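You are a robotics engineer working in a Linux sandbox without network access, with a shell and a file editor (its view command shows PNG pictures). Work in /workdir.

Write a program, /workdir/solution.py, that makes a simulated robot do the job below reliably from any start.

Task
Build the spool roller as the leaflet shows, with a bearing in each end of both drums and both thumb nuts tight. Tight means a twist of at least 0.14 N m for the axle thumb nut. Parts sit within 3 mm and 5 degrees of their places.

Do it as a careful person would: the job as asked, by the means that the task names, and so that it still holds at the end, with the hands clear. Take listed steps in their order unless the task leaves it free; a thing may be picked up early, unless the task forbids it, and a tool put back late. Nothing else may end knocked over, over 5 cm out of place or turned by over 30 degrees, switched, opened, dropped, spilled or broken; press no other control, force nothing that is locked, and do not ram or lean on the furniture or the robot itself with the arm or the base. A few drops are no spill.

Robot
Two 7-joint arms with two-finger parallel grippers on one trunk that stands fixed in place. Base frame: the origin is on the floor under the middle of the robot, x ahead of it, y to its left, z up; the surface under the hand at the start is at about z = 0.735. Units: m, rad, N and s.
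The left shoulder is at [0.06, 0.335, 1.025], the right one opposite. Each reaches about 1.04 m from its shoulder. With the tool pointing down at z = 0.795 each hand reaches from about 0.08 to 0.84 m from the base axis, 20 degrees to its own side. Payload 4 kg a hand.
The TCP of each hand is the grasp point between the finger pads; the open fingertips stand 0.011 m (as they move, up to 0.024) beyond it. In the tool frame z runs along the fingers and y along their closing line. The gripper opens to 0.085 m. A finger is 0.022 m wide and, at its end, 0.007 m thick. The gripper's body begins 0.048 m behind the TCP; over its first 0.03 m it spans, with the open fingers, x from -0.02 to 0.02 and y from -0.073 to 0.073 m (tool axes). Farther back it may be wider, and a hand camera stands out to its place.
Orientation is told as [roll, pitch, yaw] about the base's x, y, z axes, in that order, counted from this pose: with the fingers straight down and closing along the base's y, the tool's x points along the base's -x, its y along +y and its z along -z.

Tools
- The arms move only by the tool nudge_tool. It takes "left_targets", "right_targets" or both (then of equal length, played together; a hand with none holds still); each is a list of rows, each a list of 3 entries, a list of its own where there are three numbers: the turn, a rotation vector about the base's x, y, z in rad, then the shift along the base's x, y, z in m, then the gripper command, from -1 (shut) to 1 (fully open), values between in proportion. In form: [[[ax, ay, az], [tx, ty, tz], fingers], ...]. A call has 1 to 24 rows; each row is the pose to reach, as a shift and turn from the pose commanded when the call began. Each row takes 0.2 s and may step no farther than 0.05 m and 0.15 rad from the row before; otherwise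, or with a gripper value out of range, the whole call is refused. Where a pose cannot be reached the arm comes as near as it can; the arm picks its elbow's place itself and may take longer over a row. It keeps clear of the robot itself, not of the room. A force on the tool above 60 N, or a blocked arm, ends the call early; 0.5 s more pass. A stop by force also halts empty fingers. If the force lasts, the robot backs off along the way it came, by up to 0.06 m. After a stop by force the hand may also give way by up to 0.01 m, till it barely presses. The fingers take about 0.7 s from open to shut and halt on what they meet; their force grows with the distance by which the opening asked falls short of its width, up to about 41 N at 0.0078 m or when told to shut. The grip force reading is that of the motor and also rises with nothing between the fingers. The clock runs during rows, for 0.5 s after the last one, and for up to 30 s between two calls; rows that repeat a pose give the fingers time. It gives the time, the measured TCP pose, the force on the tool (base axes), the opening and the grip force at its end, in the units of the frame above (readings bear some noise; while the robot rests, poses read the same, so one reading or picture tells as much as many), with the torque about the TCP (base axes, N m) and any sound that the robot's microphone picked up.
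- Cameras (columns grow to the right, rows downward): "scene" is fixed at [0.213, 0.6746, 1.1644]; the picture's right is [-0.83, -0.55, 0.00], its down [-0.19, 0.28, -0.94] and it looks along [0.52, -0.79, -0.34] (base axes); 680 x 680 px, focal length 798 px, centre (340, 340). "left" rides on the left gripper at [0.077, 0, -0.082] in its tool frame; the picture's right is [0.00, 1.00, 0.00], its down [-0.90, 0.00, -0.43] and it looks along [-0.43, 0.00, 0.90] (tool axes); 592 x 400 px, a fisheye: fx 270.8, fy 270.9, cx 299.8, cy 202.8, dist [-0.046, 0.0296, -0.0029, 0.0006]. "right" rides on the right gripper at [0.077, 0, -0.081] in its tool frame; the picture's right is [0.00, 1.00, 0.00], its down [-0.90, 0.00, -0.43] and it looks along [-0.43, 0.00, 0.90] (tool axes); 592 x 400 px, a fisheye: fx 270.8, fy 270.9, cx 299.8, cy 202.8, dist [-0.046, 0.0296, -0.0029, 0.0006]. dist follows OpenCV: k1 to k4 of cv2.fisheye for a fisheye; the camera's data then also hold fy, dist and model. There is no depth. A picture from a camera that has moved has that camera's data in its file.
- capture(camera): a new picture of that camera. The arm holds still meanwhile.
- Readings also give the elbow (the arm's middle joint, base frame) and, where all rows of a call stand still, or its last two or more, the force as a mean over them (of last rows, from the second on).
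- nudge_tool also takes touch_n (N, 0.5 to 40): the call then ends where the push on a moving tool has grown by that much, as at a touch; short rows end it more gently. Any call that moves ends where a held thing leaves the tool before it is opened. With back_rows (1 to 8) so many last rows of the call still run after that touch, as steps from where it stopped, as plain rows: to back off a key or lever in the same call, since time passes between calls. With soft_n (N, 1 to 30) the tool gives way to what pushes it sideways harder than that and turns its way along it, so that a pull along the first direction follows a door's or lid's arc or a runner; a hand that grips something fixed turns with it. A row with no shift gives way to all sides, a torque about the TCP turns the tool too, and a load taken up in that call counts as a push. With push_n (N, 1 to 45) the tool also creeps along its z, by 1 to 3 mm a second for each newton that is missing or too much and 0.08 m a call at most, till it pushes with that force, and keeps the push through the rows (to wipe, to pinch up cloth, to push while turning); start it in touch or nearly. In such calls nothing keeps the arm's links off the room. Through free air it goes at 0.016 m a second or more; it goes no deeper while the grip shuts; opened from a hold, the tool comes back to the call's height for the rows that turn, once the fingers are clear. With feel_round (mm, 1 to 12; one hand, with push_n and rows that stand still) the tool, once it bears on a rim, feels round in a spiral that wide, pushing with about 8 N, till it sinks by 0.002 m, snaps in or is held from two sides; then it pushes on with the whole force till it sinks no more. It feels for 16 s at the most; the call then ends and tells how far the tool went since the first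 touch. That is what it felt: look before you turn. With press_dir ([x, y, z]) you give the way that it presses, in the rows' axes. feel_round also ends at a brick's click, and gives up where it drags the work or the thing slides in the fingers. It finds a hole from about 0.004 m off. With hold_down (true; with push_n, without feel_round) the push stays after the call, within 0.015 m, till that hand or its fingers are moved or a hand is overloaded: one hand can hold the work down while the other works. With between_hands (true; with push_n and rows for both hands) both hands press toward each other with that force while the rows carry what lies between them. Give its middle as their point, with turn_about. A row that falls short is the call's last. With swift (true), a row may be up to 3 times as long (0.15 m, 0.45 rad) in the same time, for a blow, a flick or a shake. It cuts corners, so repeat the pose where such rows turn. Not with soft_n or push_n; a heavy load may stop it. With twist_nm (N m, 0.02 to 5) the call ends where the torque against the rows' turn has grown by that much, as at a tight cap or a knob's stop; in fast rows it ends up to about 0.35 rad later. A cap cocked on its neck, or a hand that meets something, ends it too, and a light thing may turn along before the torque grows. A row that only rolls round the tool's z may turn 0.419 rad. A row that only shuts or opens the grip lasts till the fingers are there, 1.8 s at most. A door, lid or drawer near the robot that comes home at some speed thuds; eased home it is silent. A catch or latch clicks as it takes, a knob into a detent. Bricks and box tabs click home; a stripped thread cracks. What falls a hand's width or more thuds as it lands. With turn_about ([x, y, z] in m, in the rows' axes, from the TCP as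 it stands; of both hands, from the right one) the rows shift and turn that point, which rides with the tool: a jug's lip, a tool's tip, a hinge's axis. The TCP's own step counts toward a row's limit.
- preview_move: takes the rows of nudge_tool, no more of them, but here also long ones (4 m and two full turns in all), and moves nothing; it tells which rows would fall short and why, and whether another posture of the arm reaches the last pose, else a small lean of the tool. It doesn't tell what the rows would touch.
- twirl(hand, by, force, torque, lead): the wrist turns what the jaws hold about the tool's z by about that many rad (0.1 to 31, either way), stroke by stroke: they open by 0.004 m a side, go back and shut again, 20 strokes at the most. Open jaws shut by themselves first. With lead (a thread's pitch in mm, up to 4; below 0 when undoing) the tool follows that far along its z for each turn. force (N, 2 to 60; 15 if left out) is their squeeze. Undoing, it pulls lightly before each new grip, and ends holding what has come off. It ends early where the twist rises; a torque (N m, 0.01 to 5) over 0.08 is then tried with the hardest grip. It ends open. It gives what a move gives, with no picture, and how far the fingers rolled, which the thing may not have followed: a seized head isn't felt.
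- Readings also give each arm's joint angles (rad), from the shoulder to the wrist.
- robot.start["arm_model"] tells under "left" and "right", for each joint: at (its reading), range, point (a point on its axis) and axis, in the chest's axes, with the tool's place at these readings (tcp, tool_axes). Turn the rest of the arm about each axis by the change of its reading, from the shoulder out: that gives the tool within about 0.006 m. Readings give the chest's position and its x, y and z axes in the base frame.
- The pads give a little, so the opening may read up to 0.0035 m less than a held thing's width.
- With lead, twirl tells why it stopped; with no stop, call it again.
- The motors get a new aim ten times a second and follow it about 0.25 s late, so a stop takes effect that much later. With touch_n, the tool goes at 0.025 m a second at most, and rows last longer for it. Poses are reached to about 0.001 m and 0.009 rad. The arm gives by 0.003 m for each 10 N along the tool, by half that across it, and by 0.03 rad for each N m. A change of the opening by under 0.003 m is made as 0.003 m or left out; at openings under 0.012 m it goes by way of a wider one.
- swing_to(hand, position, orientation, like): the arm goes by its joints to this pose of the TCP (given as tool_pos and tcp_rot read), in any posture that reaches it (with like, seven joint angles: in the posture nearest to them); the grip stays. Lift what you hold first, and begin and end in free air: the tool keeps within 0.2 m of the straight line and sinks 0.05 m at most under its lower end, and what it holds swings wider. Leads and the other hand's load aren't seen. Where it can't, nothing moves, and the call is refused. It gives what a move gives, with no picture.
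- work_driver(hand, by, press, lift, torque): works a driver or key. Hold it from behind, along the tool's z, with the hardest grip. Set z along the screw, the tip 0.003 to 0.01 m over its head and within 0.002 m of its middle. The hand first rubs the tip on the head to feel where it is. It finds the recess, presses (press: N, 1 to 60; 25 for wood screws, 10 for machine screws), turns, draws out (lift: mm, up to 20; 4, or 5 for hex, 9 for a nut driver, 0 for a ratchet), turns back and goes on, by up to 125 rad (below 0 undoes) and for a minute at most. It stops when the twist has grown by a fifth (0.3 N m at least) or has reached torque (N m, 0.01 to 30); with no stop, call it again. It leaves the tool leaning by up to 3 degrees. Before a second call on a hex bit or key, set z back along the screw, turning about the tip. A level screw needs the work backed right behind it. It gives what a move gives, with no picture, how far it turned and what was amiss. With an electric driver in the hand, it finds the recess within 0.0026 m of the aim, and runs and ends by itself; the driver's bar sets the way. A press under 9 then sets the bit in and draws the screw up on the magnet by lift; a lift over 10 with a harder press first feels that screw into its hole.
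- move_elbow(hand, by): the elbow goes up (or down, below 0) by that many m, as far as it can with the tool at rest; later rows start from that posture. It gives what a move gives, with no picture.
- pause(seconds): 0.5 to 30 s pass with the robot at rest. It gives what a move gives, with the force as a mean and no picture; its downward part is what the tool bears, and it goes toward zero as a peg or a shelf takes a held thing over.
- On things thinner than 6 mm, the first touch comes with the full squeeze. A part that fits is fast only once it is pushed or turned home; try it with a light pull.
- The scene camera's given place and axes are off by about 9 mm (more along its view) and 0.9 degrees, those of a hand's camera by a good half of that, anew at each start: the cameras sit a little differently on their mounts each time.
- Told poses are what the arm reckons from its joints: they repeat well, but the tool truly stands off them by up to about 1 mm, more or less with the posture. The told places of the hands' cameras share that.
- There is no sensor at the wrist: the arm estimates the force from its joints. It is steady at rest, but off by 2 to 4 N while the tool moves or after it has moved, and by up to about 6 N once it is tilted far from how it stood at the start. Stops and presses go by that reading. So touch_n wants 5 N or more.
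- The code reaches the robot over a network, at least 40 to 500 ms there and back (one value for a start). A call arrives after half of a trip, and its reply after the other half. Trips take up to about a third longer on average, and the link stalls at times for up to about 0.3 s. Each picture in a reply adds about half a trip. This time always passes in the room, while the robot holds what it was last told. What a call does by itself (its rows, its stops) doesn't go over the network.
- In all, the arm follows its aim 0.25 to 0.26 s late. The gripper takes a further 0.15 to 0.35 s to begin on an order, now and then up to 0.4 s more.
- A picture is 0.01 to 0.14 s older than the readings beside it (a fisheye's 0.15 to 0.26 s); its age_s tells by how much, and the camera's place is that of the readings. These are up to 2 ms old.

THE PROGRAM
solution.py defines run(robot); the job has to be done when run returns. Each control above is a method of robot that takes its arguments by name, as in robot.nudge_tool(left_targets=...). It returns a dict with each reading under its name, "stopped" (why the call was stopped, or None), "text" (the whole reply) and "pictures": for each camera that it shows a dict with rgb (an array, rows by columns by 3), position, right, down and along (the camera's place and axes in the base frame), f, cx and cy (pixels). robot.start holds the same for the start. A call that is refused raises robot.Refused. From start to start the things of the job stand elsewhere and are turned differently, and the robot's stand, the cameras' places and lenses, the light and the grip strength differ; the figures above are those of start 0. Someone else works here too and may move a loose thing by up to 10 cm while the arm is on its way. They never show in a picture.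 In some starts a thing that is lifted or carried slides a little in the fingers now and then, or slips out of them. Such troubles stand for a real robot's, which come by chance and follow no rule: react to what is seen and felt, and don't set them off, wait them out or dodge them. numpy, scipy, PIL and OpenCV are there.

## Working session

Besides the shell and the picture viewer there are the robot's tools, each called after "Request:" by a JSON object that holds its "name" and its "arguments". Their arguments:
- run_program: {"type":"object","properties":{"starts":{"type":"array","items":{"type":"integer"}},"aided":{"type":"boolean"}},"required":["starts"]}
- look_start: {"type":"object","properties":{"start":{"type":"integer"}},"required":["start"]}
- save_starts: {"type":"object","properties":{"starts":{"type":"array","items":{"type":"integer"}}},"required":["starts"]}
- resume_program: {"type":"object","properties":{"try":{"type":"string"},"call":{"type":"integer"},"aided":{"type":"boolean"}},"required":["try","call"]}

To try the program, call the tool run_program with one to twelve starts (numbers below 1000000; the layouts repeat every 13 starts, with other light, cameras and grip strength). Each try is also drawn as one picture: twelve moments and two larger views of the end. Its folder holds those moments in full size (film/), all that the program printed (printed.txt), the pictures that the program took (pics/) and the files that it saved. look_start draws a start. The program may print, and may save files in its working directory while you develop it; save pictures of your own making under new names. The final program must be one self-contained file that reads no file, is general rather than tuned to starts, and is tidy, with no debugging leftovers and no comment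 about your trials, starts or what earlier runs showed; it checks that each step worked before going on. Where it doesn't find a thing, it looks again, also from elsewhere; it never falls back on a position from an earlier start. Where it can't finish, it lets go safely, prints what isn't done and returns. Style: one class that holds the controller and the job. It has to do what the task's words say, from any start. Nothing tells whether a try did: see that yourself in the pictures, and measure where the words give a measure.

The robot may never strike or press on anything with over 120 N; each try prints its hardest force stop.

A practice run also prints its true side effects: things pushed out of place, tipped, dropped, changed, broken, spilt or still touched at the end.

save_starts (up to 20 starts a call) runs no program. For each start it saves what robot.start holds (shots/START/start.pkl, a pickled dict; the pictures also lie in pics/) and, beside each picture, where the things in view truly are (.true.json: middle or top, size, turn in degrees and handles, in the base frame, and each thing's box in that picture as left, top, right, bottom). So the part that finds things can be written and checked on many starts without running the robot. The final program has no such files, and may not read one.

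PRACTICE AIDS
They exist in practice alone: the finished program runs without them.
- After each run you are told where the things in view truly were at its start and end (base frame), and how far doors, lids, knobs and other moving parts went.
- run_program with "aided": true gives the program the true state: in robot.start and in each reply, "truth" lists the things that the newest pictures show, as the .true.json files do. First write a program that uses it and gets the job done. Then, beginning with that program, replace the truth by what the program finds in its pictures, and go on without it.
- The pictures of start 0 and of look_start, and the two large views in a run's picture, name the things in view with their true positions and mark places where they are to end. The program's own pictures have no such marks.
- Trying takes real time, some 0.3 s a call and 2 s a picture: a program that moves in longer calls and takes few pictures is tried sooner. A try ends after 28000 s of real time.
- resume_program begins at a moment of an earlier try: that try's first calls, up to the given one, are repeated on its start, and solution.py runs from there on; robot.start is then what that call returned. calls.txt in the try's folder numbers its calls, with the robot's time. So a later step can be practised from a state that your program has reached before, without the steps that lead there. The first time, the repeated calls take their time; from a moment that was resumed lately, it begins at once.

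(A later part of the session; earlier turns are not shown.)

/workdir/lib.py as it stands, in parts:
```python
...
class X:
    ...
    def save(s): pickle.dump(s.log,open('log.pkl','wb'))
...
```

```bash
cd /workdir; wc -l src/*.py; sed -n 1,420p src/e_builder.py
```

```text
   302 src/a_geometry.py
   194 src/b_vision.py
   248 src/c_finding.py
   206 src/d_planning.py
   873 src/e_builder.py
   124 src/z_dev.py
  1947 total


# ---------------------------------------------------------------- the controller and the job

class RollerBuilder:
    """A failed attempt at anything raises RuntimeError; the step is then made safe and tried again."""

    def __init__(self, robot):
        self.robot, self.reading = robot, robot.start
        self.cameras, self.arm_model = robot.start["pictures"], robot.start["arm_model"]
        self.aim = {hand: self.tool(hand) for hand in HANDS}
        self.opening = {hand: 0.085 for hand in HANDS}
        self.mount = {hand: np.linalg.inv(self.tool(hand)) @ camera_pose(self.cameras[hand]) for hand in HANDS}
        self.held = {hand: None for hand in HANDS}
        self.steadying, self.failed = None, []
        self.board, self.stands, self.bad_spots = new_thing("board"), NO_SOLIDS, NO_SOLIDS
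        self.base, self.workplace = new_thing("axle cheek"), np.eye(4)
        self.seats = [SimpleNamespace(name=name if len(places) == 1 else f"{name} {number}", kind=kind,
                                      place=np.array([x, 0, z]) * MM, part=None, tight=False, done=False)
                      for name, kind, places, z in STEPS for number, x in enumerate(places, 1)]
        self.parts = [new_thing(kind) for kind in MODELS for seat in self.seats if seat.kind == kind]

    # ------------------------------------------------------------ the arms

    def tool(self, hand):
        rotation = Rotation.from_euler("xyz", self.reading[hand + "_tcp_rot"]).as_matrix()
        return frame(self.reading[hand + "_tool_pos"], rotation @ FINGERS_DOWN)

    def width(self, hand):
        return self.reading[hand + "_grip_width"]

    def note(self, reading):
        """Takes a reading in, and with it where the held parts are, if they are still held."""
        self.reading = reading
        for hand, part in self.held.items():
            if part is not None:
                part.pose = self.tool(hand) @ np.linalg.inv(part.grip)
                if self.width(hand) < 5 * MM:
                    self.held[hand] = None
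                    self.forget(part)
                    raise RuntimeError(f"the {part.kind} slipped out of the {hand} hand")

    def follow(self, hand, poses, turning=0.14, **stops):
        """Moves through the poses; False if the robot stopped on the way."""
        rows = []
        for start, end in zip([self.aim[hand]] + poses, poses):
            twist = twist_between(start, end)
            count = 1 + int(max(np.linalg.norm(twist[:3]) / 0.042, np.linalg.norm(twist[3:]) / turning))
            rows += [nudged(start, twist * (k + 1) / count) for k in range(count)]
        fingers = float(np.clip(self.opening[hand] / 0.0425 - 1, -1, 1))
        for first in range(0, len(rows), 24):
            twists = [twist_between(self.aim[hand], row) for row in rows[first:first + 24]]
            targets = [[twist[3:].tolist(), twist[:3].tolist(), fingers] for twist in twists]
            self.reading = self.robot.nudge_tool(**{hand + "_targets": targets}, **stops)
            aim = nudged(self.aim[hand], twists[-1])
            stopped = self.reading["stopped"] or not near(aim, self.tool(hand), 15 * MM, 0.08)
            self.aim.update({side: self.tool(side) for side in HANDS} if stopped else {hand: aim})
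            self.note(self.reading)
            if stopped:
                return False
        return True

    def feel(self, hand, pose, force):
        """Moves gently toward the pose; False if it meets something, which it takes two touches to tell."""
        for _ in range(5):
            before = self.tool(hand)
            if self.follow(hand, [pose], touch_n=force) or near(pose, self.tool(hand), 2.5 * MM):
                return True
            if near(before, self.tool(hand), 3 * MM):
                break
        return False

    def set_fingers(self, hand, opening):
        self.opening[hand] = opening
        self.follow(hand, [self.aim[hand]])

    def grasp(self, hand, width, what, slack=7.5 * MM):
        self.set_fingers(hand, 0)
        if not width - slack < self.width(hand) < width + 2.5 * MM:
            raise RuntimeError(f"the {hand} hand didn't get hold of the {what}")

    def release(self, hand):
        self.held[hand] = None
        self.set_fingers(hand, max(self.width(hand), 0.02) + 12 * MM)

    def body(self, hand):
        """The hand and what it holds, as balls in the tool frame."""
        part, balls = self.held[hand], hand_balls(round(self.opening[hand] or self.width(hand), 3))
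        return balls if part is None else np.vstack([balls, load_balls(part, part.grip)])

    def hand_in_place(self, hand):
        return placed(hand_solids(self.width(hand)), self.tool(hand))

    def things(self, *excluded):
        return [thing for thing in [self.base] + self.parts
                if thing.pose is not None and not any(thing is other for other in excluded)]

    def loose_parts(self):
        return self.things(self.base, *self.held.values(), *[seat.part for seat in self.seats])

    def obstacles(self, *excluded):
        """The table, the board and all that stands on them."""
        return np.vstack([TABLE_TOP, placed(np.vstack([self.board.solids, LEAFLET]), self.board.pose), self.stands,
                          all_solids(self.things(*excluded, *self.held.values()))])

    def way(self, hand, pose):
        """The direct way if that is clear and in reach, and else one through poses in which the arm is at ease."""
        solids, balls = np.vstack([self.obstacles(), self.hand_in_place(OTHER[hand])]), self.body(hand)
        nearer = [drawn_in(hand, raised(end, balls)) for end in (self.aim[hand], pose)]
        for stops in ([], [AT_EASE[hand]], [PARKED[hand]], nearer, [nearer[0], AT_EASE[hand], nearer[1]]):
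            legs = [route(hand, a, b, balls, solids) for a, b in zip([self.aim[hand]] + stops, stops + [pose])]
            if None not in legs:
                return sum(legs, [])
        raise RuntimeError(f"the {hand} hand finds no clear way")

    def swing(self, hand, pose, posture):
        """Moves the arm by its joints; False if the robot finds no way for that."""
        angles = Rotation.from_matrix(pose[:3, :3] @ FINGERS_DOWN).as_euler("xyz")
        try:
            self.reading = self.robot.swing_to(hand=hand, position=pose[:3, 3].tolist(), orientation=angles.tolist(),
                                               like=posture.tolist())
        except self.robot.Refused:
            return False
        self.aim[hand] = self.tool(hand)
        self.note(self.reading)
        return True

    def unwind(self, hand):
        """High above everything, takes the arm back toward an easy posture, in swings as long as it can make."""
        axes = self.aim[hand][:3, :3]
        self.follow(hand, self.way(hand, frame(ALOFT[hand] + WRIST * axes[:, 2], axes)))
        chest = frame(self.reading["chest position"], np.transpose(self.reading["chest axes"]))
        for _ in range(6):
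            postures = np.linspace(EASY_JOINTS, self.reading[hand + "_joint angles"], 10)
            poses = [chest @ tool_at(self.arm_model[hand], posture) for posture in postures]
            room = min(gaps(hand, pose, self.body(hand), self.obstacles()).min() for pose in poses)
            if np.allclose(postures[0], postures[-1], atol=0.3) or room < 60 * MM or self.reading["stopped"]:
                return
            if not any(self.swing(hand, pose, posture) for pose, posture in zip(poses[:-1], postures)):
                return

    def go(self, hand, pose):
        """A wrist that has turned over on the way runs into its limits; it is then unwound."""
        arrived = self.follow(hand, self.way(hand, pose))
        roll, bend, spin = self.reading[hand + "_joint angles"][4:]
        if not self.reading["stopped"] and (not arrived or abs(roll) > 2.3 or bend < 0 and abs(spin) > 2.6):
            self.unwind(hand)
            arrived = self.follow(hand, self.way(hand, pose))
        if not arrived:
            raise RuntimeError(f"the {hand} hand was stopped on its way")

    def travel(self, hand, pose):
        """Brings the hand to a pose in free air, with the other hand out of the way and the elbow up."""
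        if self.steadying != OTHER[hand]:
            self.park(OTHER[hand])
        self.go(hand, pose)
        droop = arm_joints(hand, pose)[0][2] - self.reading[hand + "_elbow"][2]
        if droop > 0.06:
            self.note(self.robot.move_elbow(hand=hand, by=float(droop)))
        self.aim[hand] = self.tool(hand)

    def park(self, hand):
        pose = raised(PARKED[hand], self.body(hand))
        if not near(pose, self.aim[hand], 10 * MM):
            self.go(hand, pose)

    def rise(self, hand, way=UP):
        pose = raised(self.aim[hand], self.body(hand), way)
        if pose[2, 3] > self.aim[hand][2, 3] + 2 * MM and not self.feel(hand, pose, 15):
            raise RuntimeError(f"the {hand} hand is held back")

    def approach(self, hand, pose, what):
        if not self.feel(hand, pose, 8):
            raise RuntimeError(f"the {hand} hand met something on its way to the {what}")

    # ------------------------------------------------------------ looking

    def view_of(self, picture, pose):
        return SimpleNamespace(picture=picture, pose=pose, hands=np.vstack([self.hand_in_place(h) for h in HANDS]))

    def look(self, hand):
        self.note(self.robot.pause(seconds=0.5))
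        return self.view_of(self.robot.capture(camera=hand)["pictures"][hand], self.tool(hand) @ self.mount[hand])

    def watch(self, point, unlike=()):
        """A slanting look at the point, from another side than the views that it is to be unlike."""
        def dislike(pose):
            view = SimpleNamespace(picture=self.cameras[side], pose=pose @ self.mount[side])
            sight = unit(point - view.pose[:3, 3])
            alike = max((sight @ unit(point - other.pose[:3, 3]) for other in unlike), default=0)
            blockers = np.vstack([placed(hand_solids(self.width(side)), pose), others])
            hidden = 1 - unhidden(view, point + MM * circle(14, 8)[0], blockers).mean()
            effort = twist_between(self.aim[side], pose)
            return (10 * hidden + 40 * max(alike - 0.85, 0) + 20 * max(-sight[2] - 0.8, 0)
                    + 2 * np.linalg.norm(effort[:3]) + 0.5 * np.linalg.norm(effort[3:]))

        solids, choices = self.obstacles(), []
        others = solids[2:][distances(point[None], solids[2:])[0] > 12 * MM]
        for side in HANDS:
            if side != self.steadying:
                if self.held[side] is None:
                    self.opening[side] = max(self.opening[side], 0.04)
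                poses = [raised(frame(point - turn(np.radians(azimuth) * UP)[:, 0] * ahead, pointing(azimuth, tilt)),
                                self.body(side))
                         for azimuth, (tilt, ahead) in product(AZIMUTHS, ((37, 0.18), (37, 0.12), (10, 0.02)))]
                poses = [shifted(pose, 12 * MM * UP) for pose in poses if np.isfinite(strain(side, pose))]
                choices.append((*cheapest(side, poses, self.body(side), solids, dislike), side))
        _, pose, side = min(choices, key=lambda choice: choice[0])
        if pose is None:
            raise RuntimeError("no hand can look at that place")
        self.travel(side, pose)
        return self.look(side)

    def refit(self, thing, view, reaches, **changes):
        trial = copy_of(thing, **changes)
        fit([trial], [view], all_solids(self.things(thing)), reaches)
        return trial

    def measure(self, thing, view):
        """Brings the thing's pose up to date; if the view doesn't show it about there, it counts as lost."""
        trial = self.refit(thing, view, (10, 5, 3, 2))
        if trial.match < 0.45 and trial.expected.sum() > 10:
            self.forget(thing)
            raise RuntimeError(f"the {thing.kind} is no longer where it was")
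        thing.pose = trial.pose

    def measure_held(self, hand, view):
        """Finds how the part sits in the fingers: shifted a little across them, or slid down."""
        part, axes = self.held[hand], leaning(azimuth_of(hand, self.aim[hand]), 0)
        turns = (0.3, 1 if part.kind in ("bearing", "nut") else 5, 0.3)
        across, down = (self.refit(part, view, (12, 6, 3, 2), leeway=leeway_of(shift, turns, axes))
                        for shift in ((3, 0.4, 0.05), (0.05, 0.4, 4)))
        best = down if down.pose[2, 3] < part.pose[2, 3] - 1.8 * MM and down.match > 0.95 * across.match else across
        if best.match < 0.35:
            raise RuntimeError(f"the {part.kind} has turned in the fingers")
        part.pose, part.grip = best.pose, np.linalg.inv(best.pose) @ self.tool(hand)

    def forget(self, thing):
        thing.last_seen, thing.pose = thing.pose[:3, 3], None

    def adopt(self, thing, found):
        settle(found, self.board, all_solids(self.things(thing)), (2.2 if thing.kind == "loose cheek" else 20) * MM)
        thing.pose, thing.leeway = found.pose, found.leeway
        lift = thing.pose[2, 3] - BOARD - thing.height / 2
        if thing.stand and abs(lift - thing.stand) < 1 * MM:
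            self.stands = np.vstack([self.stands, placed(STANDS[thing.kind], thing.pose)])

    def examine(self, thing, pose, views=()):
        """Finds out how the thing lies near that pose, once two views show it; False if it isn't there."""
        point, views, others = pose[:3, 3], list(views), all_solids(self.things(thing))
        length = heading(pose[:3, 0] if thing.colour == ORANGE else pose[:3, 2])
        for count in (2, 3, 4):
            while len(views) < count:
                views.append(self.watch(point, unlike=views))
            best = best_views(point, views, others)
            guesses = resting_guesses(thing, point, length, best[0], self.board, others) + [(pose, FREE)]
            found = identify(thing, guesses, best, others)
            if not convincing(found, others):
                return False
            if seen_twice(found):
                break
        self.adopt(thing, found)
        return True

    def find_again(self, thing, pose):
        if not self.examine(thing, pose):
            self.forget(thing)
            raise RuntimeError(f"the {thing.kind} isn't where it was left")

    def search_at(self, thing, spot, count):
        """Looks for a thing at a spot; from several sides, it is also found where it leans or lies on others."""
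        views, others = [], all_solids(self.things())
        for _ in range(count):
            views.append(self.watch(spot, unlike=views))
            for found in find_things(thing, views[-1:], self.board, self.things())[:3]:
                if self.examine(thing, found.pose, views[-1:]):
                    return
        for middle, axis in lumps(views, thing.colour, spot, others) if count > 1 else ():
            found = identify(thing, odd_guesses(thing, middle, axis), best_views(middle, views, others), others, count)
            if convincing(found, others) and seen_twice(found):
                return self.adopt(thing, found)

    def search_axle(self, seat, part):
        """Looks whether the part is on the seat's axle, and how high; gives its pose there, or None."""
        views, pose = [], None
        for _ in range(2):
            views.append(self.watch(apply(self.base.pose, seat.place + part.height / 2 * UP), views))
            roller = self.refit(self.base, views[-1], (10, 5, 3, 2))
            if roller.match > 0.45:
                self.base.pose = roller.pose
            home = self.base.pose @ frame(seat.place)
            best = max((self.refit(part, views[-1], (4, 2, 2), pose=shifted(home, lift * UP), leeway=ON_AXLE)
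                        for lift in np.arange(0, (AXLE_TIP + 12) * MM - seat.place[2], 4 * MM)), key=evidence)
            if best.match > 0.5:
                pose = best.pose
                if self.is_home(seat, pose):
                    break
        return pose

    def search(self, thing):
        """Looks for a thing on the free axles, where it was last seen, all over the table, and round the roller."""
        level = next(seat for seat in self.seats if not seat.done).place[2]
        for seat in self.seats:
            if thing.pose is None and seat.part is None and seat.kind == thing.kind and seat.place[2] == level:
                thing.pose = self.search_axle(seat, thing)
                seat.part = None if thing.pose is None else thing
        last_seen = np.r_[getattr(thing, "last_seen", self.board.pose[:3, 3])[:2], BOARD]
        spots = apply(self.board.pose, list(product((-0.4, -0.2, 0, 0.2, 0.4), (0.06, -0.1, -0.28), [0])))
        stops = [(last_seen, 3)] + [(spot, 1) for spot in sorted(spots, key=lambda s: np.linalg.norm(s - last_seen))]
        for spot, count in stops + [(roller.pose[:3, 3], 4) for roller in self.things(*self.parts)]:
            if thing.pose is None and min(np.linalg.norm((spot - SHOULDER[hand])[:2]) for hand in HANDS) < 0.9:
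                self.search_at(thing, spot, count)

    def take_stock(self, seat, afresh):
        """Makes sure of where the roller and the parts for the seat are; afresh, of where everything is."""
        wanted = [part for part in self.parts if afresh or part.kind == seat.kind]
        if afresh or any(part.pose is None for part in wanted):
            for thing in self.things(*self.parts) + (self.loose_parts() if afresh else []):
                if not self.examine(thing, thing.pose):
                    self.forget(thing)
        for thing in [self.base] + wanted:
            if thing.pose is None:
                self.search(thing)
            if self.base.pose is None:
                raise RuntimeError(f"the {self.base.kind} is not to be seen")
        if not near(self.workplace, self.base.pose, 20 * MM, 0.3):
            self.workplace = self.base.pose

    def calibrate(self, hand):
        """Turns the hand round above the parts, which tells how its camera sits; gives the views."""
        for shift in (0.0, -0.06, 0.06):
            spot = self.board.pose[:3, 3] + (0, 0.09 * SIDE[hand] + shift, 0.14)
            away = (spot - SHOULDER[hand]) * (1, 1, 0)
            spot -= unit(away) * max(np.linalg.norm(away) - 0.66, 0)
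            stops = [frame(spot, pointing(SIDE[hand] * azimuth, 0)) for azimuth in (-165, -125, -55, 15)]
            stops += [frame(spot + (0.02, SIDE[hand] * y, 0.01), pointing(-20 * SIDE[hand], 37)) for y in (-0.03, 0.11)]
            views = []
            for pose in stops:
                self.travel(hand, pose)
                views.append(self.look(hand))
            correction = camera_correction(views, self.board)
            if correction is not None:
                self.mount[hand] = self.mount[hand] @ correction
                return [copy_of(view, pose=view.pose @ correction) for view in views]
        raise RuntimeError(f"the {hand} camera doesn't make out the parts")

    def survey(self):
        views = [self.view_of(picture, camera_pose(picture)) for picture in self.cameras.values()]
        self.board = find_board(views)
        views = self.calibrate("left") + self.calibrate("right")
        fit([self.board], views, NO_SOLIDS, (25, 12, 6, 3, 2))
        for kind in ("axle cheek", "loose cheek", "drum", "bearing", "nut"):
            wanted = [thing for thing in [self.base] + self.parts if thing.kind == kind]
            for thing, found in zip(wanted, find_things(wanted[0], views, self.board, self.things())):
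                self.adopt(thing, found)

    # ------------------------------------------------------------ moving parts

    def plan_placing(self, hand, part, grip, goals, hold):
        """The cost and the tool's pose for letting the part go at, or as near above as it can, one of the goals."""
        def dislike(pose):
            askew = np.linalg.norm(twist_between(self.workplace @ grip, pose)[3:]) * (part.colour == ORANGE)
            return 2 * askew + np.linalg.norm(twist_between(self.aim[hand], pose)[3:]) * (part is self.held[hand])

        balls, solids = hand_balls(hold[2] * MM), self.obstacles(part)
        beneath = np.vstack([solids[:2], solids[np.linalg.norm(solids[:, :2] - goals[0][:2, 3], axis=1) < 3 * MM]])
        on_axle = max(BOARD + (AXLE_TIP - 1.5) * MM - goals[0][2, 3] + part.height / 2, 0)
        for lift in np.arange(0, min(on_axle, 25 * MM) + 1e-6, 0.5 * MM):
            if gaps(hand, shifted(goals[0] @ grip, lift * UP), balls, beneath).min() > 1.1 * MM:
                poses = [shifted(goal @ grip, lift * UP) for goal in goals]
                return cheapest(hand, poses, np.vstack([balls, hand_balls((hold[2] + 12) * MM)]), solids, dislike,
                                [load_balls(part, grip)], reach=FULL_REACH if part is self.held[hand] else REACH)
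        return np.inf, None

    def failures(self, pose):
        """What it costs to try a pose again that has not led to a grip."""
        return 4 * sum(near(pose, failed, 15 * MM, 0.3) for failed in self.failed)

    def plan_move(self, parts, goals, tilts, hands=HANDS, spare_hold=None):
        """The best way to take one of the parts to one of the goal poses, or None."""
        best = SimpleNamespace(cost=np.inf)
        rolls = (0, 3, -3, 6, -6, 10, -10) if parts and parts[0].colour == ORANGE else (0,)
        for part, roll, (tilt, cost), flip in product(parts, rolls, tilts.items(), (1, -1)):
            hold = spare_hold or hold_of(part)
            poses = spun(part.pose[:3, 3]) if hold in ROUGH_HOLDS else same_poses(part)
            lean = tilt_of(poses[0]) if len(poses) > 1 else 0
            last_tilt = tilt + flip * (lean - tilt_of(goals[0]))
            if not -42 < last_tilt < 63 or (flip < 0 and len(poses) > 1 and lean == 0):
                continue
            rotation = turn([np.radians(roll), 0, 0]) @ pointing(90 - 90 * flip, tilt + flip * lean)
            rests = [(poses[0], support_under(self.board, poses[0][:3, 3], all_solids(self.things(part)))),
                     (goals[0], floor_under(self.board, goals[0][:3, 3]) - 4 * MM)]
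            grip_cost, grip = design_grip(hold, rotation, rests)
            cost += grip_cost + ((last_tilt - tilt) / 90) ** 2 + (roll / 5) ** 2
            for hand in hands if cost < best.cost else ():
                balls = np.vstack([hand_balls(hold[2] * MM), hand_balls((hold[2] + 16) * MM)])
                pick_cost, pick = cheapest(hand, [pose @ grip for pose in poses], balls, self.obstacles(part),
                                           lambda pose: self.failures(pose) + (4 * pose[2, 1]) ** 2,
                                           [load_balls(part, grip)])
                if cost + pick_cost < best.cost:
                    total = cost + pick_cost + self.plan_placing(hand, part, grip, goals, hold)[0]
                    if total < best.cost:
                        best = SimpleNamespace(cost=total, hand=hand, part=part, grip=grip, pick=pick, hold=hold,
                                               goals=goals)
        return best if np.isfinite(best.cost) else None

    def pick(self, move):
        hand, part, width = move.hand, move.part, move.hold[2] * MM
        part.pose, part.hold = move.pick @ np.linalg.inv(move.grip), move.hold
        part.leeway = leeway_of((8, 8, 0.05), (0.02, 0.02, 10 if part.colour == ORANGE else 0.02))
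        if not is_level(part.pose):
            part.leeway = leeway_of((4, 4, 0.3), (2, 2, 3))
        rough = move.hold in ROUGH_HOLDS
        self.opening[hand] = width + 16 * MM
        self.failed.append(move.pick)
        self.travel(hand, raised(move.pick, self.body(hand)))
        for height in (35 * MM, 0):
            if not rough:
                self.measure(part, self.look(hand))
            pose = part.pose @ move.grip
```

```bash
cd /workdir; sed -n 420,873p src/e_builder.py
```

```text
            pose = part.pose @ move.grip
            self.follow(hand, [shifted(pose, max(self.aim[hand][2, 3] - pose[2, 3], height) * UP)])
            self.approach(hand, shifted(pose, height * UP), part.kind)
        lay = part.pose
        self.forget(part)
        self.grasp(hand, width, part.kind, (21 if rough else 7.5) * MM)
        self.held[hand], part.pose, part.grip = part, lay, np.linalg.inv(lay) @ self.tool(hand)
        self.failed.clear()
        self.rise(hand)

    def free_spots(self, part, lean, hands=HANDS):
        """Poses with that lean in which the part can rest in the open, and be taken again by one of the hands."""
        def easy(pose):
            return min(cheapest(hand, [pose @ FROM_TOP], hand_balls(0.04), solids)[0] for hand in HANDS) < 2

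        spots = np.array(list(product(np.arange(0.46, 0.75, 0.02), np.arange(-0.3, 0.31, 0.02), [BOARD])))
        size, solids = np.linalg.norm(part.solids[:, :6], axis=1).max(), self.obstacles(part)
        floors = floor_under(self.board, spots[:, None] + circle(size + 15 * MM, 8)[0])
        room = distances(spots, np.vstack([solids[2:], self.bad_spots])).min(1) - size
        reaches = {hand: np.linalg.norm((spots - SHOULDER[hand])[:, :2], axis=1) for hand in HANDS}
        costs = np.maximum(*reaches.values()) + 5 * np.maximum(0.06 - room, 0)
        costs[(np.ptp(floors, axis=1) > 0) | (np.min([reaches[hand] for hand in hands], 0) > 0.68)] = np.inf
        spots[:, 2] = floors[:, 0] + (part.radius if lean == 90 else part.height / 2)
        poses = [pose for spot in spots[np.argsort(costs)[:24:3]] for pose in spun(spot, lean)]
        return list(filter(easy, poses)) or poses if lean == 90 else poses

    def set_down(self, hand, goals):
        part = self.held[hand]
        _, pose = self.plan_placing(hand, part, part.grip, goals, part.hold)
        if pose is None:
            raise RuntimeError(f"there is no place to put the {part.kind} down")
        self.travel(hand, raised(pose, self.body(hand)))
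        self.feel(hand, shifted(pose, -1 * MM * UP), 6)
        if self.tool(hand)[2, 3] > pose[2, 3] + max(15 * MM, part.height / 2):
            self.bad_spots = np.vstack([self.bad_spots, placed(part.solids, pose @ np.linalg.inv(part.grip))])
            raise RuntimeError(f"the {part.kind} met something as it was put down")
        self.release(hand)
        self.rise(hand)
        self.find_again(part, part.pose)

    def put_back(self):
        for hand, part in self.held.items():
            if part is not None:
                self.set_down(hand, self.free_spots(part, 90 * round(tilt_of(part.pose) / 90)))

    def plan_rearranging(self, parts, hands):
        """A move to where the hands take a part more easily, as far the right way up as one grip can turn it."""
        kind = parts[0].kind
        ways = [(lean, None) for lean in {"nut": (0, 90, 180), "loose cheek": (0,)}.get(kind, (0, 180, 90))]
        for lean, hold in ways + [(0, hold) for hold in SPARE_HOLDS[kind]]:
            moves = [self.plan_move([part], self.free_spots(part, lean, hands), TURNING_TILTS, HANDS, hold)
                     for part in parts]
            if any(moves):
                return min(filter(None, moves), key=lambda move: move.cost)
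        return None

    def shove(self, part, hands):
        """Pushes a part that no hand can take with the fingertips, best to where one can; False if none gets at it."""
        lay, others, choices = part.pose, self.obstacles(part)[1:], []
        for (start, shift, after), hand in product(pushes(part), HANDS):
            start[2] = floor_under(self.board, np.array([start, start + shift])).max() + 2 * MM
            passed = [placed(others, frame(-share * shift)) for share in (0.33, 0.67, 1)]
            solids, azimuths = np.vstack([self.obstacles()] + passed), heading(shift) + np.arange(90, 271, 15)
            poses = [pose for back in (8 * MM, 16 * MM)
                     for pose in fingertips_at(start - back * unit(shift), 0.008, azimuths)]
            cost, pose = cheapest(hand, poses, hand_balls(0.008), solids,
                                  lambda pose: strain(hand, shifted(pose, shift)) + self.failures(pose))
            room = clearance(copy_of(part, pose=after), others[1:])
            if pose is not None:
                jams = room < -2 * MM and near(lay, after, 1)
                cost += 200 * np.hypot(*(after[:2, 3] - (0.55, 0))) - 100 * np.clip(room, 0, 0.04) + 30 * jams
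                choices.append(SimpleNamespace(cost=cost, hand=hand, pose=pose, shift=shift, after=after))
        if not choices:
            return False
        choices.sort(key=lambda push: push.cost)
        for push in choices[:8] + choices[:1]:
            part.pose = push.after
            if self.plan_rearranging([part], hands):
                break
        part.pose, hand, self.opening[push.hand] = lay, push.hand, 0.008
        self.failed.append(push.pose)
        self.travel(hand, raised(push.pose, self.body(hand)))
        self.approach(hand, push.pose, part.kind)
        self.feel(hand, shifted(push.pose, push.shift), 8)
        self.follow(hand, [shifted(self.aim[hand], -0.2 * push.shift)])
        self.rise(hand)
        self.find_again(part, push.after)
        return True

    def hand_for(self, end):
        return "left" if end * self.base.pose[1, 0] > 0 else "right"

    def hold_roller(self, end, avoided):
        """Holds the drum or bare axle at that end, clear of the solids, and draws it to its spot at the workplace."""
        hand, spot = self.hand_for(end), (end, 0, 35 * MM)
        middle, solids = apply(self.base.pose, spot), np.vstack([self.obstacles(), avoided])
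        poses = [frame(middle, pointing(azimuth, tilt)) @ frame((0, 0, -12 * MM))
                 for azimuth, tilt in product(AZIMUTHS, (50, 58, 66))]
        balls = np.vstack([hand_balls(0.038), hand_balls(0.056)])
        _, pose = cheapest(hand, poses, balls, solids, straight=True)
        if pose is None:
            raise RuntimeError("no hand can hold the roller")
        self.opening[hand] = 0.056
        self.travel(hand, raised(pose, balls, -pose[:3, 2]))
        grip = np.linalg.inv(self.base.pose) @ pose
        self.measure(self.base, self.look(hand))
        pose = self.base.pose @ grip
        self.follow(hand, [raised(pose, balls, -pose[:3, 2])])
        self.steadying = hand
        self.approach(hand, pose, "roller")
        self.grasp(hand, -2 * distances(middle[None], solids).min(), "roller")
        drift = apply(self.base.pose, spot) - apply(self.workplace, spot)
        self.follow(hand, [shifted(pose, -drift)])
        self.base.pose = shifted(self.base.pose, -drift)

    def let_go_of_roller(self):
        hand = self.steadying
        self.set_fingers(hand, 0.056)
        self.rise(hand, -self.aim[hand][:3, 2])
        self.steadying = None

    def plan_sliding(self, part, hands):
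        """A free shift of the roller on the board, not away from the robot, after which the part can be taken."""
        def moved(shift):
            return copy_of(roller, pose=shifted(roller.pose, shift))

        roller, others = copy_of(self.base), self.obstacles(self.base, part)[2:]
        shifts = [shift for length in (45 * MM, 30 * MM) for shift in circle(length, 14)[0] if shift[0] < 1 * MM
                  and min(clearance(moved(share * shift), others) for share in (0.5, 1)) > 3 * MM
                  and floor_under(self.board, apply(moved(shift).pose, roller.edges[:, :3])).min() == BOARD]
        for shift in sorted(shifts, key=lambda shift: -clearance(part, all_solids([moved(shift)])))[:4]:
            self.base.pose = moved(shift).pose
            move, self.base.pose = self.plan_rearranging([part], hands), roller.pose
            if move:
                return shift
        raise RuntimeError(f"no hand can reach the {part.kind}")

    def slide_roller(self, part, hands):
        """Slides the roller, one end after the other, away from a part that lies too close to it to be taken."""
        shift = self.plan_sliding(part, hands)
        self.workplace = shifted(self.base.pose, shift)
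        for end in (-AXLE_X * MM, AXLE_X * MM):
            stood, arm = self.base.pose, end * self.base.pose[:3, 0]
            pull = apply(self.workplace, (end, 0, 0)) - stood[:3, 3] - arm
            self.hold_roller(end, placed(self.obstacles(self.base)[2:], frame(-pull)))
            self.let_go_of_roller()
            self.find_again(self.base, dragged(stood, arm, pull))
        self.forget(part)

    def rearrange(self, parts, hands):
        move = self.plan_rearranging(parts, hands)
        if move:
            self.pick(move)
            self.set_down(move.hand, move.goals)
        elif not self.shove(parts[0], hands):
            self.slide_roller(parts[0], hands)
            raise RuntimeError(f"the roller had to make room for the {parts[0].kind}")

    def lies_ready(self, part):
        return (is_level(part.pose) and (part.kind != "nut" or part.pose[2, 2] > 0)
                and abs(rest_gap(part, self.board, all_solids(self.things(part)))) < 3 * MM)

    def fetch(self, seat, goals, tilts, hands=HANDS):
        """Takes a part for the seat, first any that is in the way, in a grip that can bring it to a goal."""
        for hand in hands:
            if self.held[hand] is not None:
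                return hand
        self.put_back()
        parts = [part for part in self.loose_parts() if part.kind == seat.kind]
        parts = [part for part in parts if clearance(part, all_solids([self.base])) < 20 * MM] or parts
        if not parts:
            raise RuntimeError(f"no {seat.kind} is to be seen")
        for _ in range(6):
            move = self.plan_move(list(filter(self.lies_ready, parts)), goals, tilts, hands)
            if move:
                self.pick(move)
                return move.hand
            self.rearrange(parts, hands)
        raise RuntimeError(f"no grip brings a {seat.kind} to its place")

    # ------------------------------------------------------------ fitting parts

    def seat_poses(self, seat, azimuths=AZIMUTHS, lift=0.0):
        pose = self.base.pose @ frame(seat.place + lift * UP)
        return [pose] if seat.kind == "loose cheek" else spun(pose[:3, 3], 0, azimuths)

    def fitting_pose(self, hand, goals):
        part = self.held[hand]
        _, pose = self.plan_placing(hand, part, part.grip, goals, part.hold)
        if pose is None:
            raise RuntimeError(f"the {part.kind} can't be brought to its place in this grip")
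        return pose

    def sight(self, hand, above):
        """A look from beside the pose, from where the hand and its load hide least of the roller."""
        def hiddenness(pose):
            view = SimpleNamespace(picture=self.cameras[hand], pose=pose @ self.mount[hand])
            mine = np.vstack([hand_solids(self.width(hand)), placed(part.solids, np.linalg.inv(part.grip))])
            return 10 * (1 - unhidden(view, outline, np.vstack([placed(mine, pose), other])).mean())

        part, other = self.held[hand], self.hand_in_place(OTHER[hand])
        outline = apply(self.base.pose, self.base.edges[::5, :3])
        poses = [above] + [shifted(above, offset) for offset in circle(45 * MM, 8)[0]]
        _, pose = cheapest(hand, poses, self.body(hand), np.vstack([self.obstacles(), other]), hiddenness)
        self.travel(hand, above if pose is None else pose)
        return self.look(hand)

    def line_up(self, hand, goals):
        """Measures the held part and the roller in one picture; gives the pose at which to let the part go."""
        view = self.sight(hand, raised(self.fitting_pose(hand, goals()), self.body(hand)))
        self.measure(self.base, view)
        self.measure_held(hand, view)
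        return self.fitting_pose(hand, goals())

    def lower_onto_axle(self, hand, seat, goals):
        """Just above the axle's tip, the arm's lag is made up for; a part that lands on the tip is tried again."""
        part = self.held[hand]
        for offset in [np.zeros(3), np.zeros(3), *circle(1.2 * MM, 3)[0]]:
            pose = shifted(self.line_up(hand, goals), offset)
            self.travel(hand, raised(pose, self.body(hand)))
            tip = apply(self.base.pose, AXLE_TIP * MM * UP)[2] + part.height / 2
            released = (pose @ np.linalg.inv(part.grip))[2, 3]
            poised = shifted(pose, (tip + 4 * MM - released) * UP)
            if self.feel(hand, poised, 6):
                lag = twist_between(self.tool(hand), poised) * (1, 1, 0, 1, 1, 1)
                last = shifted(pose, -3 * MM * UP * (released < goals()[0][2, 3] + 0.2 * MM))
                if not self.follow(hand, [nudged(poised, lag), nudged(last, lag)], touch_n=6):
                    self.feel(hand, nudged(last, lag), 6)
            if part.pose[2, 3] < released + max(1.5 * MM, 0.4 * (tip - released)):
                seat.part = part
                return
            if part.pose[2, 3] > tip + 1 * MM:
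                part.grip = np.linalg.inv(shifted(part.pose, (tip - part.pose[2, 3]) * UP)) @ self.tool(hand)
            self.rise(hand)
        raise RuntimeError(f"the {part.kind} doesn't go onto its axle")

    def is_home(self, seat, pose):
        return pose[2, 3] < self.base.pose[2, 3] + seat.place[2] + 2.2 * MM

    def check_seat(self, seat):
        """True if the seat's part is home; if it isn't on its axle at all, it counts as lost."""
        seat.part.pose = self.base.pose @ frame(seat.place)
        pose = self.search_axle(seat, seat.part)
        if pose is None:
            self.forget(seat.part)
            seat.part = None
            raise RuntimeError(f"the {seat.kind} isn't on its axle")
        seat.part.pose = pose
        return self.is_home(seat, pose)

    def join(self, seat):
        self.base.solids = np.vstack([self.base.solids, placed(seat.part.solids, frame(seat.place))])
        self.base.edges = np.vstack([self.base.edges, placed_edges(seat.part.edges, frame(seat.place))])
        self.parts = [part for part in self.parts if part is not seat.part]
        seat.done = True

    def press_home(self, seat):
        """Presses a part that has stuck on its axle down with the fingertips."""
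        part, solids = seat.part, self.obstacles(seat.part)
        opening = 0.022 if part.kind == "drum" else 0.013
        top = part.pose[:3, 3] + (part.height / 2 + 2 * MM) * UP
        choices = [(*cheapest(hand, fingertips_at(top, opening), hand_balls(opening), solids), hand) for hand in HANDS]
        _, pose, hand = min(choices, key=lambda choice: choice[0])
        if pose is None:
            raise RuntimeError(f"no hand can press the {part.kind} home")
        self.opening[hand] = opening
        self.travel(hand, raised(pose, self.body(hand)))
        depth = part.pose[2, 3] - self.seat_poses(seat)[0][2, 3] + 8 * MM
        self.feel(hand, shifted(pose, -depth * UP), 12)
        self.rise(hand)

    def fit_plain_part(self, seat):
        if seat.part is None:
            hand = self.fetch(seat, self.seat_poses(seat), FITTING_TILTS[seat.kind])
            self.lower_onto_axle(hand, seat, lambda: self.seat_poses(seat))
            self.release(hand)
            self.rise(hand)
        for may_press in (True, True, False):
            if self.check_seat(seat):
                return
            if may_press:
                self.press_home(seat)
        seat.part = None
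        raise RuntimeError(f"the {seat.kind} sticks on its axle and has to be fitted anew")

    # ------------------------------------------------------------ the thumb nuts

    def plan_stroke(self, seat):
        """The hand, its tilt and grip, and the azimuths, clockwise, through which it can turn the nut."""
        home = self.seat_poses(seat)[0]
        hand = self.hand_for(seat.place[0])
        balls, solids, strokes = hand_balls(0.036), self.obstacles(seat.part), []
        facing = heading(home[:3, 3] - SHOULDER[hand])
        for tilt in (0, 12, 20, 28):
            _, grip = design_grip(HOLDS["nut"], pointing(0, tilt), [(home, home[2, 3] - 7.5 * MM)])
            load = [load_balls(MODELS["nut"], grip)]
            azimuths = [facing + swing for swing in range(150, -151, -STROKE_STEP)]
            usable = {azimuth: np.isfinite(cheapest(hand, [pose @ grip], balls, solids, load=load)[0])
                      for azimuth, pose in zip(azimuths, self.seat_poses(seat, azimuths))}
            arcs = [list(arc) for good, arc in groupby(azimuths, usable.get) if good]
            strokes += [SimpleNamespace(hand=hand, tilt=tilt, grip=grip, azimuths=arc) for arc in arcs if len(arc) > 5]
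        if not strokes:
            raise RuntimeError("no hand can turn the nut where the roller stands")
        return max(strokes, key=lambda stroke: 10 * len(stroke.azimuths) - stroke.tilt)

    def steady(self, seat, stroke):
        """Holds the drum on the other axle, clear of the hand that turns."""
        swept = [placed(hand_solids(0.036), pose @ stroke.grip) for pose in self.seat_poses(seat, stroke.azimuths[::3])]
        self.hold_roller(-seat.place[0], np.vstack(swept))

    def twists(self, hand, unloaded):
        """The twist on the nut, as the turning hand feels it and as the steadying hand does."""
        holder = OTHER[hand]
        push = np.subtract(self.reading[holder + "_force"], unloaded[holder + "_force"])
        lever = self.tool(holder)[:3, 3] - self.tool(hand)[:3, 3]
        return self.reading[hand + "_torque"][2] - unloaded[hand + "_torque"][2], -np.cross(lever, push)[2]

    def turn_nut(self, hand, nut, grip, azimuths):
        """Turns the nut in the fingers through the azimuths, following its thread; False if it resists."""
        unloaded, home = self.reading, self.base.pose[2, 3] + STEPS[-1][3] * MM
        for first in range(1, len(azimuths), 4):
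            poses = []
            for azimuth in azimuths[first:first + 4]:
                nut.pose[2, 3] = max(nut.pose[2, 3] - PITCH * STROKE_STEP / 360, home)
                poses += spun(nut.pose[:3, 3], 0, [azimuth])
            arrived = self.follow(hand, [pose @ grip for pose in poses], twist_nm=0.6)
            push = np.subtract(self.reading[hand + "_force"], unloaded[hand + "_force"])
            if not arrived or self.twists(hand, unloaded)[1] > 0.12 or np.hypot(*push[:2]) > 6:
                return False
        return True

    def regrip_nut(self, seat, stroke, azimuth):
        """Takes the nut anew at that azimuth, and keeps this end of the roller from drifting."""
        hand, nut = stroke.hand, seat.part
        if self.opening[hand] == 0:
            self.set_fingers(hand, 0.036)
        start = azimuth_of(hand, self.aim[hand])
        azimuths = np.linspace(start, azimuth, 2 + int(abs(azimuth - start) / (7.5 if stroke.tilt else 22)))
        poses = [pose @ stroke.grip for pose in spun(nut.pose[:3, 3], 0, azimuths)]
        self.follow(hand, poses[:1])
        if not self.follow(hand, poses[1:], turning=0.14 if stroke.tilt else 0.4):
            raise RuntimeError(f"the {hand} hand can't turn back round the nut")
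        self.grasp(hand, HOLDS["nut"][2] * MM, "nut")
        drift = (nut.pose[:3, 3] - apply(self.workplace, seat.place)) * (1, 1, 0)
        nut.pose = shifted(nut.pose, -drift)
        self.follow(hand, [shifted(poses[-1], -drift)])

    def tighten(self, seat, stroke):
        """Turns the nut a little, the fingers closing across the roller, which bears that best; gives the twist."""
        start = max(stroke.azimuths[:-4], key=lambda a: abs(leaning(a - 18, 0)[:, 0] @ self.base.pose[:3, 0]))
        self.regrip_nut(seat, stroke, start)
        unloaded, felt = self.reading, []
        for pose in spun(seat.part.pose[:3, 3], 0, start - np.arange(3, 37, 3)):
            self.follow(stroke.hand, [pose @ stroke.grip])
            felt.append(np.mean(self.twists(stroke.hand, unloaded)))
        return sorted(felt)[-3]

    def start_nut(self, seat, stroke):
        """Sets a nut on the axle's tip and gives it its first turn."""
        def on_tip():
            return self.seat_poses(seat, stroke.azimuths[:3], (AXLE_TIP + 7) * MM - seat.place[2])

        for part in self.loose_parts():
            self.find_again(part, part.pose)
        hand = self.fetch(seat, on_tip(), {stroke.tilt: 0}, [stroke.hand])
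        self.steady(seat, stroke)
        self.lower_onto_axle(hand, seat, on_tip)
        self.held[hand], seat.part.pose = None, on_tip()[0]
        start = azimuth_of(hand, self.aim[hand])
        self.turn_nut(hand, seat.part, seat.part.grip, [azimuth for azimuth in stroke.azimuths if azimuth < start + 5])

    def return_to_nut(self, seat, stroke):
        self.steady(seat, stroke)
        self.opening[stroke.hand] = 0.036
        seat.part.pose[:2, 3] = apply(self.base.pose, seat.place)[:2]
        pose = spun(seat.part.pose[:3, 3], 0, stroke.azimuths[:1])[0] @ stroke.grip
        self.travel(stroke.hand, raised(pose, self.body(stroke.hand)))
        self.approach(stroke.hand, pose, "nut")

    def fit_nut(self, seat):
        stroke = self.plan_stroke(seat)
        if seat.part is None:
            self.start_nut(seat, stroke)
        elif not (self.check_seat(seat) and seat.tight):
            self.return_to_nut(seat, stroke)
        else:
            return
        hand, nut, free, seat.tight = stroke.hand, seat.part, True, False
        for _ in range(4 + 250 // len(stroke.azimuths)):
            self.set_fingers(hand, 0.036)
            if seat.tight:
                break
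            self.measure(self.base, self.look(hand))
            nut.pose[:2, 3] = apply(self.base.pose, seat.place)[:2]
            if free:
                self.regrip_nut(seat, stroke, stroke.azimuths[0])
                free = self.turn_nut(hand, nut, stroke.grip, stroke.azimuths)
            else:
                twist, free = self.tighten(seat, stroke), True
                seat.tight = twist > 0.6 * TIGHT and (twist + self.tighten(seat, stroke)) / 2 > TIGHT
        self.make_safe()
        if not (self.check_seat(seat) and seat.tight):
            raise RuntimeError("the nut isn't tight yet")

    # ------------------------------------------------------------ the job

    def make_safe(self):
        """Lets go of the roller and leaves both hands above the parts."""
        for hand in sorted(HANDS, key=lambda hand: hand == self.steadying):
            if hand == self.steadying:
                self.let_go_of_roller()
                continue
            if self.held[hand] is None and self.opening[hand] == 0:
                self.release(hand)
            self.rise(hand)

    def complete(self, seat):
        troubles = []
        while len(troubles) < 24 and max(map(troubles.count, troubles), default=0) < 7:
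            try:
                self.make_safe()
                if self.base.pose is not None:
                    self.put_back()
                self.take_stock(seat, afresh=len(troubles) % 3 == 2)
                (self.fit_nut if seat.kind == "nut" else self.fit_plain_part)(seat)
                self.join(seat)
                return print(f"{seat.name}: in place")
            except (RuntimeError, self.robot.Refused) as trouble:
                print(f"{seat.name}: {trouble}")
                troubles.append(str(trouble))
        raise RuntimeError(f"gave up on the {seat.name}")

    def build(self):
        try:
            self.survey()
            for seat in self.seats:
                self.complete(seat)
        except (RuntimeError, self.robot.Refused) as trouble:
            print(trouble)
        for _ in range(3):
            try:
                self.make_safe()
                self.put_back()
                for hand in HANDS:
                    self.park(hand)
                break
            except (RuntimeError, self.robot.Refused) as trouble:
                print(trouble)
        missing = [seat.name for seat in self.seats if not seat.done]
        print("Not done: " + ", ".join(missing) if missing else "The spool roller is built.")


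def run(robot):
    RollerBuilder(robot).build()
```

```bash
cd /workdir; sed -n 420,520p runs/041_start214/calls.txt | cut -c1-170; ls runs/041_start214/pics | grep png | sed -n 60,140p | tr '\n' ' '
```

```text
420 697.2 s nudge_tool
421 701.0 s nudge_tool
422 702.7 s nudge_tool
423 707.7 s move_elbow
424 708.8 s pause
425 709.0 s capture
426 710.9 s nudge_tool
427 712.1 s pause
428 712.3 s capture
429 715.3 s nudge_tool
430 719.0 s nudge_tool
431 720.2 s pause
432 720.4 s capture
433 723.7 s nudge_tool
434 726.5 s nudge_tool
435 727.7 s pause
436 727.9 s capture
437 729.0 s nudge_tool
438 733.1 s nudge_tool
439 734.2 s pause
440 734.4 s capture
441 735.4 s nudge_tool
442 737.5 s nudge_tool
443 738.9 s nudge_tool
444 745.4 s nudge_tool
445 749.1 s nudge_tool
446 751.4 s nudge_tool
447 756.1 s move_elbow
448 757.3 s pause
449 757.4 s capture
450 758.6 s nudge_tool
451 764.9 s nudge_tool
452 766.4 s nudge_tool
453 767.2 s nudge_tool
454 772.7 s nudge_tool
455 773.9 s pause
456 774.1 s capture
457 775.3 s nudge_tool
458 777.3 s nudge_tool
459 778.8 s nudge_tool
460 779.7 s nudge_tool
461 782.0 s nudge_tool
462 784.3 s nudge_tool
463 786.6 s nudge_tool
464 788.9 s nudge_tool
465 791.2 s nudge_tool
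466 793.5 s nudge_tool
467 795.7 s nudge_tool
468 797.8 s nudge_tool
469 799.0 s pause
470 799.1 s capture
471 800.2 s nudge_tool
472 805.9 s nudge_tool
473 807.2 s nudge_tool
474 808.5 s nudge_tool
475 809.7 s nudge_tool
476 811.0 s nudge_tool
477 817.2 s nudge_tool
478 823.2 s nudge_tool
479 825.5 s nudge_tool
480 826.7 s pause
481 826.9 s capture
482 829.6 s nudge_tool
483 830.8 s pause
484 831.0 s capture
485 832.0 s nudge_tool
486 838.3 s nudge_tool
487 840.3 s nudge_tool
488 841.1 s nudge_tool
489 846.3 s nudge_tool
490 848.1 s nudge_tool
491 849.0 s nudge_tool
492 850.3 s pause
493 850.5 s capture
494 851.5 s nudge_tool
495 852.3 s nudge_tool
496 853.8 s nudge_tool
497 854.7 s nudge_tool
498 857.0 s nudge_tool
499 859.3 s nudge_tool
500 861.6 s nudge_tool
501 863.9 s nudge_tool
502 866.1 s nudge_tool
503 868.4 s nudge_tool
504 870.8 s nudge_tool
505 872.4 s nudge_tool
506 873.6 s nudge_tool
507 874.8 s pause
508 875.0 s capture
509 876.0 s nudge_tool
510 881.8 s nudge_tool
511 883.1 s nudge_tool
512 884.0 s nudge_tool
513 886.2 s nudge_tool
514 888.5 s nudge_tool
515 890.8 s nudge_tool
516 893.1 s nudge_tool
517 895.4 s nudge_tool
518 897.6 s nudge_tool
519 899.9 s nudge_tool
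520 901.4 s nudge_tool
1419_right.png 141_right.png 1434_right.png 1449_right.png 1464_right.png 1479_right.png 1495_right.png 149_right.png 1510_right.png 1525_right.png 1536_right.png 1555_right.png 1577_left.png 1580_left.png 1584_left.png 1594_right.png 1609_right.png 160_right.png 1624_right.png 1639_right.png 164_left.png 1655_right.png 1674_right.png 1689_right.png 169_left.png 1704_right.png 1719_right.png 1735_right.png 1750_right.png 1765_right.png 177_left.png 1786_left.png 1789_left.png 1792_left.png 1802_right.png 1818_right.png 1833_right.png 1848_right.png 1863_right.png 186_right.png 1878_right.png 1893_right.png 1909_right.png 190_right.png 1924_right.png 1939_right.png 194_right.png 1954_right.png 1969_right.png 1989_left.png 202_right.png 210_right.png 215_left.png 219_left.png 227_left.png 237_left.png 241_left.png 245_right.png 248_right.png 252_left.png 256_left.png 260_left.png 270_right.png 278_left.png 292_left.png 304_left.png 324_left.png 337_left.png 356_left.png 372_left.png 388_left.png 399_left.png 418_left.png 428_left.png 471_right.png 474_right.png 479_left.png 483_right.png 487_right.png 497_left.png 504_right.png 
```

```bash
cd /workdir; ls runs/041_start214/pics | grep png | sort -n | tr '\n' ' '; echo; grep -c capture runs/041_start214/calls.txt; grep capture runs/041_start214/calls.txt | awk '{printf "%s(%s) ", $1,$2}'; cat runs/041_start214/pics/471_right.json
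```

```text
000_left.png 000_right.png 000_scene.png 005_left.png 009_left.png 013_left.png 016_left.png 020_left.png 023_left.png 030_right.png 033_right.png 037_right.png 041_right.png 044_right.png 048_right.png 053_left.png 058_left.png 067_left.png 078_right.png 082_right.png 087_right.png 095_right.png 106_left.png 109_left.png 113_left.png 122_left.png 133_left.png 137_right.png 141_right.png 149_right.png 160_right.png 164_left.png 169_left.png 177_left.png 186_right.png 190_right.png 194_right.png 202_right.png 210_right.png 215_left.png 219_left.png 227_left.png 237_left.png 241_left.png 245_right.png 248_right.png 252_left.png 256_left.png 260_left.png 270_right.png 278_left.png 292_left.png 304_left.png 324_left.png 337_left.png 356_left.png 372_left.png 388_left.png 399_left.png 418_left.png 428_left.png 471_right.png 474_right.png 479_left.png 483_right.png 487_right.png 497_left.png 504_right.png 519_right.png 530_left.png 533_left.png 543_right.png 558_right.png 574_right.png 590_right.png 605_right.png 621_right.png 636_right.png 652_right.png 667_right.png 683_right.png 698_right.png 714_right.png 736_left.png 739_left.png 742_left.png 745_left.png 749_left.png 759_right.png 775_right.png 790_right.png 806_right.png 821_right.png 836_right.png 852_right.png 867_right.png 883_right.png 898_right.png 913_right.png 929_right.png 950_left.png 953_left.png 957_left.png 968_right.png 983_right.png 998_right.png 1014_right.png 1028_right.png 1047_right.png 1062_right.png 1072_right.png 1091_right.png 1106_right.png 1121_right.png 1137_right.png 1158_left.png 1161_left.png 1165_left.png 1176_right.png 1191_right.png 1206_right.png 1221_right.png 1237_right.png 1252_right.png 1267_right.png 1282_right.png 1298_right.png 1313_right.png 1328_right.png 1343_right.png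 1365_left.png 1368_left.png 1371_left.png 1374_left.png 1378_left.png 1388_right.png 1403_right.png 1419_right.png 1434_right.png 1449_right.png 1464_right.png 1479_right.png 1495_right.png 1510_right.png 1525_right.png 1536_right.png 1555_right.png 1577_left.png 1580_left.png 1584_left.png 1594_right.png 1609_right.png 1624_right.png 1639_right.png 1655_right.png 1674_right.png 1689_right.png 1704_right.png 1719_right.png 1735_right.png 1750_right.png 1765_right.png 1786_left.png 1789_left.png 1792_left.png 1802_right.png 1818_right.png 1833_right.png 1848_right.png 1863_right.png 1878_right.png 1893_right.png 1909_right.png 1924_right.png 1939_right.png 1954_right.png 1969_right.png 1989_left.png 
175
4(9.6) 7(13.0) 10(17.3) 13(21.4) 16(24.9) 19(28.6) 23(41.0) 26(44.3) 29(48.5) 32(52.6) 35(56.2) 38(59.9) 42(91.2) 46(97.9) 53(109.8) 62(129.1) 65(136.2) 69(142.2) 76(154.9) 85(173.9) 88(177.9) 92(181.7) 99(195.0) 108(213.7) 112(219.3) 116(223.4) 123(236.8) 132(255.8) 136(263.6) 140(269.7) 147(283.3) 156(297.0) 159(301.1) 163(307.1) 170(319.8) 178(332.9) 182(340.4) 186(346.5) 193(359.1) 203(373.4) 206(377.6) 210(385.2) 213(388.8) 217(396.1) 220(401.1) 224(407.7) 233(428.1) 240(443.8) 253(466.2) 265(489.2) 284(509.4) 296(528.9) 315(549.1) 330(574.7) 345(603.9) 355(622.7) 374(641.7) 383(654.6) 425(709.0) 428(712.3) 432(720.4) 436(727.9) 440(734.4) 449(757.4) 456(774.1) 470(799.1) 481(826.9) 484(831.0) 493(850.5) 508(875.0) 523(904.0) 538(933.5) 553(962.6) 568(992.1) 583(1022.0) 598(1051.6) 613(1081.7) 628(1111.0) 643(1140.8) 658(1170.1) 679(1220.1) 682(1224.2) 685(1228.1) 688(1231.6) 692(1240.8) 702(1263.4) 717(1287.9) 732(1317.2) 747(1346.4) 762(1375.7) 777(1404.8) 792(1434.8) 807(1464.3) 822(1494.1) 837(1523.6) 852(1553.6) 867(1583.0) 888(1633.4) 891(1636.3) 895(1646.2) 905(1669.0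) 920(1693.1) 935(1722.6) 950(1752.0) 964(1779.9) 983(1800.7) 998(1826.7) 1007(1843.3) 1026(1863.4) 1041(1892.1) 1056(1921.3) 1071(1950.6) 1092(2001.8) 1095(2004.6) 1099(2014.5) 1109(2037.0) 1124(2061.2) 1139(2091.3) 1154(2120.7) 1169(2150.6) 1184(2179.8) 1199(2209.2) 1214(2238.7) 1229(2268.4) 1244(2297.7) 1259(2326.8) 1274(2356.8) 1295(2405.9) 1298(2410.6) 1301(2414.4) 1304(2418.7) 1308(2427.4) 1318(2449.9) 1333(2474.6) 1348(2503.8) 1363(2533.4) 1378(2562.9) 1393(2592.3) 1408(2621.4) 1423(2651.3) 1438(2680.5) 1453(2709.9) 1464(2731.2) 1483(2750.0) 1504(2796.5) 1507(2799.5) 1511(2808.5) 1521(2831.4) 1536(2855.9) 1551(2884.9) 1566(2914.2) 1581(2943.5) 1600(2965.2) 1615(2991.1) 1630(3020.3) 1645(3051.5) 1660(3081.1) 1675(3110.4) 1690(3140.6) 1711(3190.3) 1714(3193.2) 1717(3197.2) 1727(3219.3) 1742(3243.5) 1757(3272.7) 1772(3302.0) 1787(3332.1) 1802(3361.3) 1817(3390.3) 1832(3419.6) 1847(3448.9) 1862(3478.7) 1877(3507.8) 1892(3537.1) 1912(3581.9) {"position": [0.5896, -0.0716, 1.0057], "right": [0.8675, -0.4975, 0.0009], "down": [-0.4866, -0.849, -0.2058], "along": [0.1032, 0.1781, -0.9786], "f": 270.8, "cx": 299.8, "cy": 202.8, "fy": 270.9, "dist": [-0.046, 0.0296, -0.0029, 0.0006], "model": "fisheye", "age_s": 0.253}
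```

```bash
cd /workdir; python3 - <<'E'
from PIL import Image, ImageDraw
names=['474_right','483_right','487_right','497_left','504_right','519_right','530_left','533_left','543_right','558_right','714_right','736_left']
W,H=592,400
im=Image.new('RGB',(W*3,H*4))
for i,n in enumerate(names):
    p=Image.open(f'runs/041_start214/pics/{n}.png').convert('RGB')
    ImageDraw.Draw(p).text((5,5),n,fill=(255,0,0))
    im.paste(p,((i%3)*W,(i//3)*H))
im.save('/tmp/m214.png')
E
```

```text
(no output)
```

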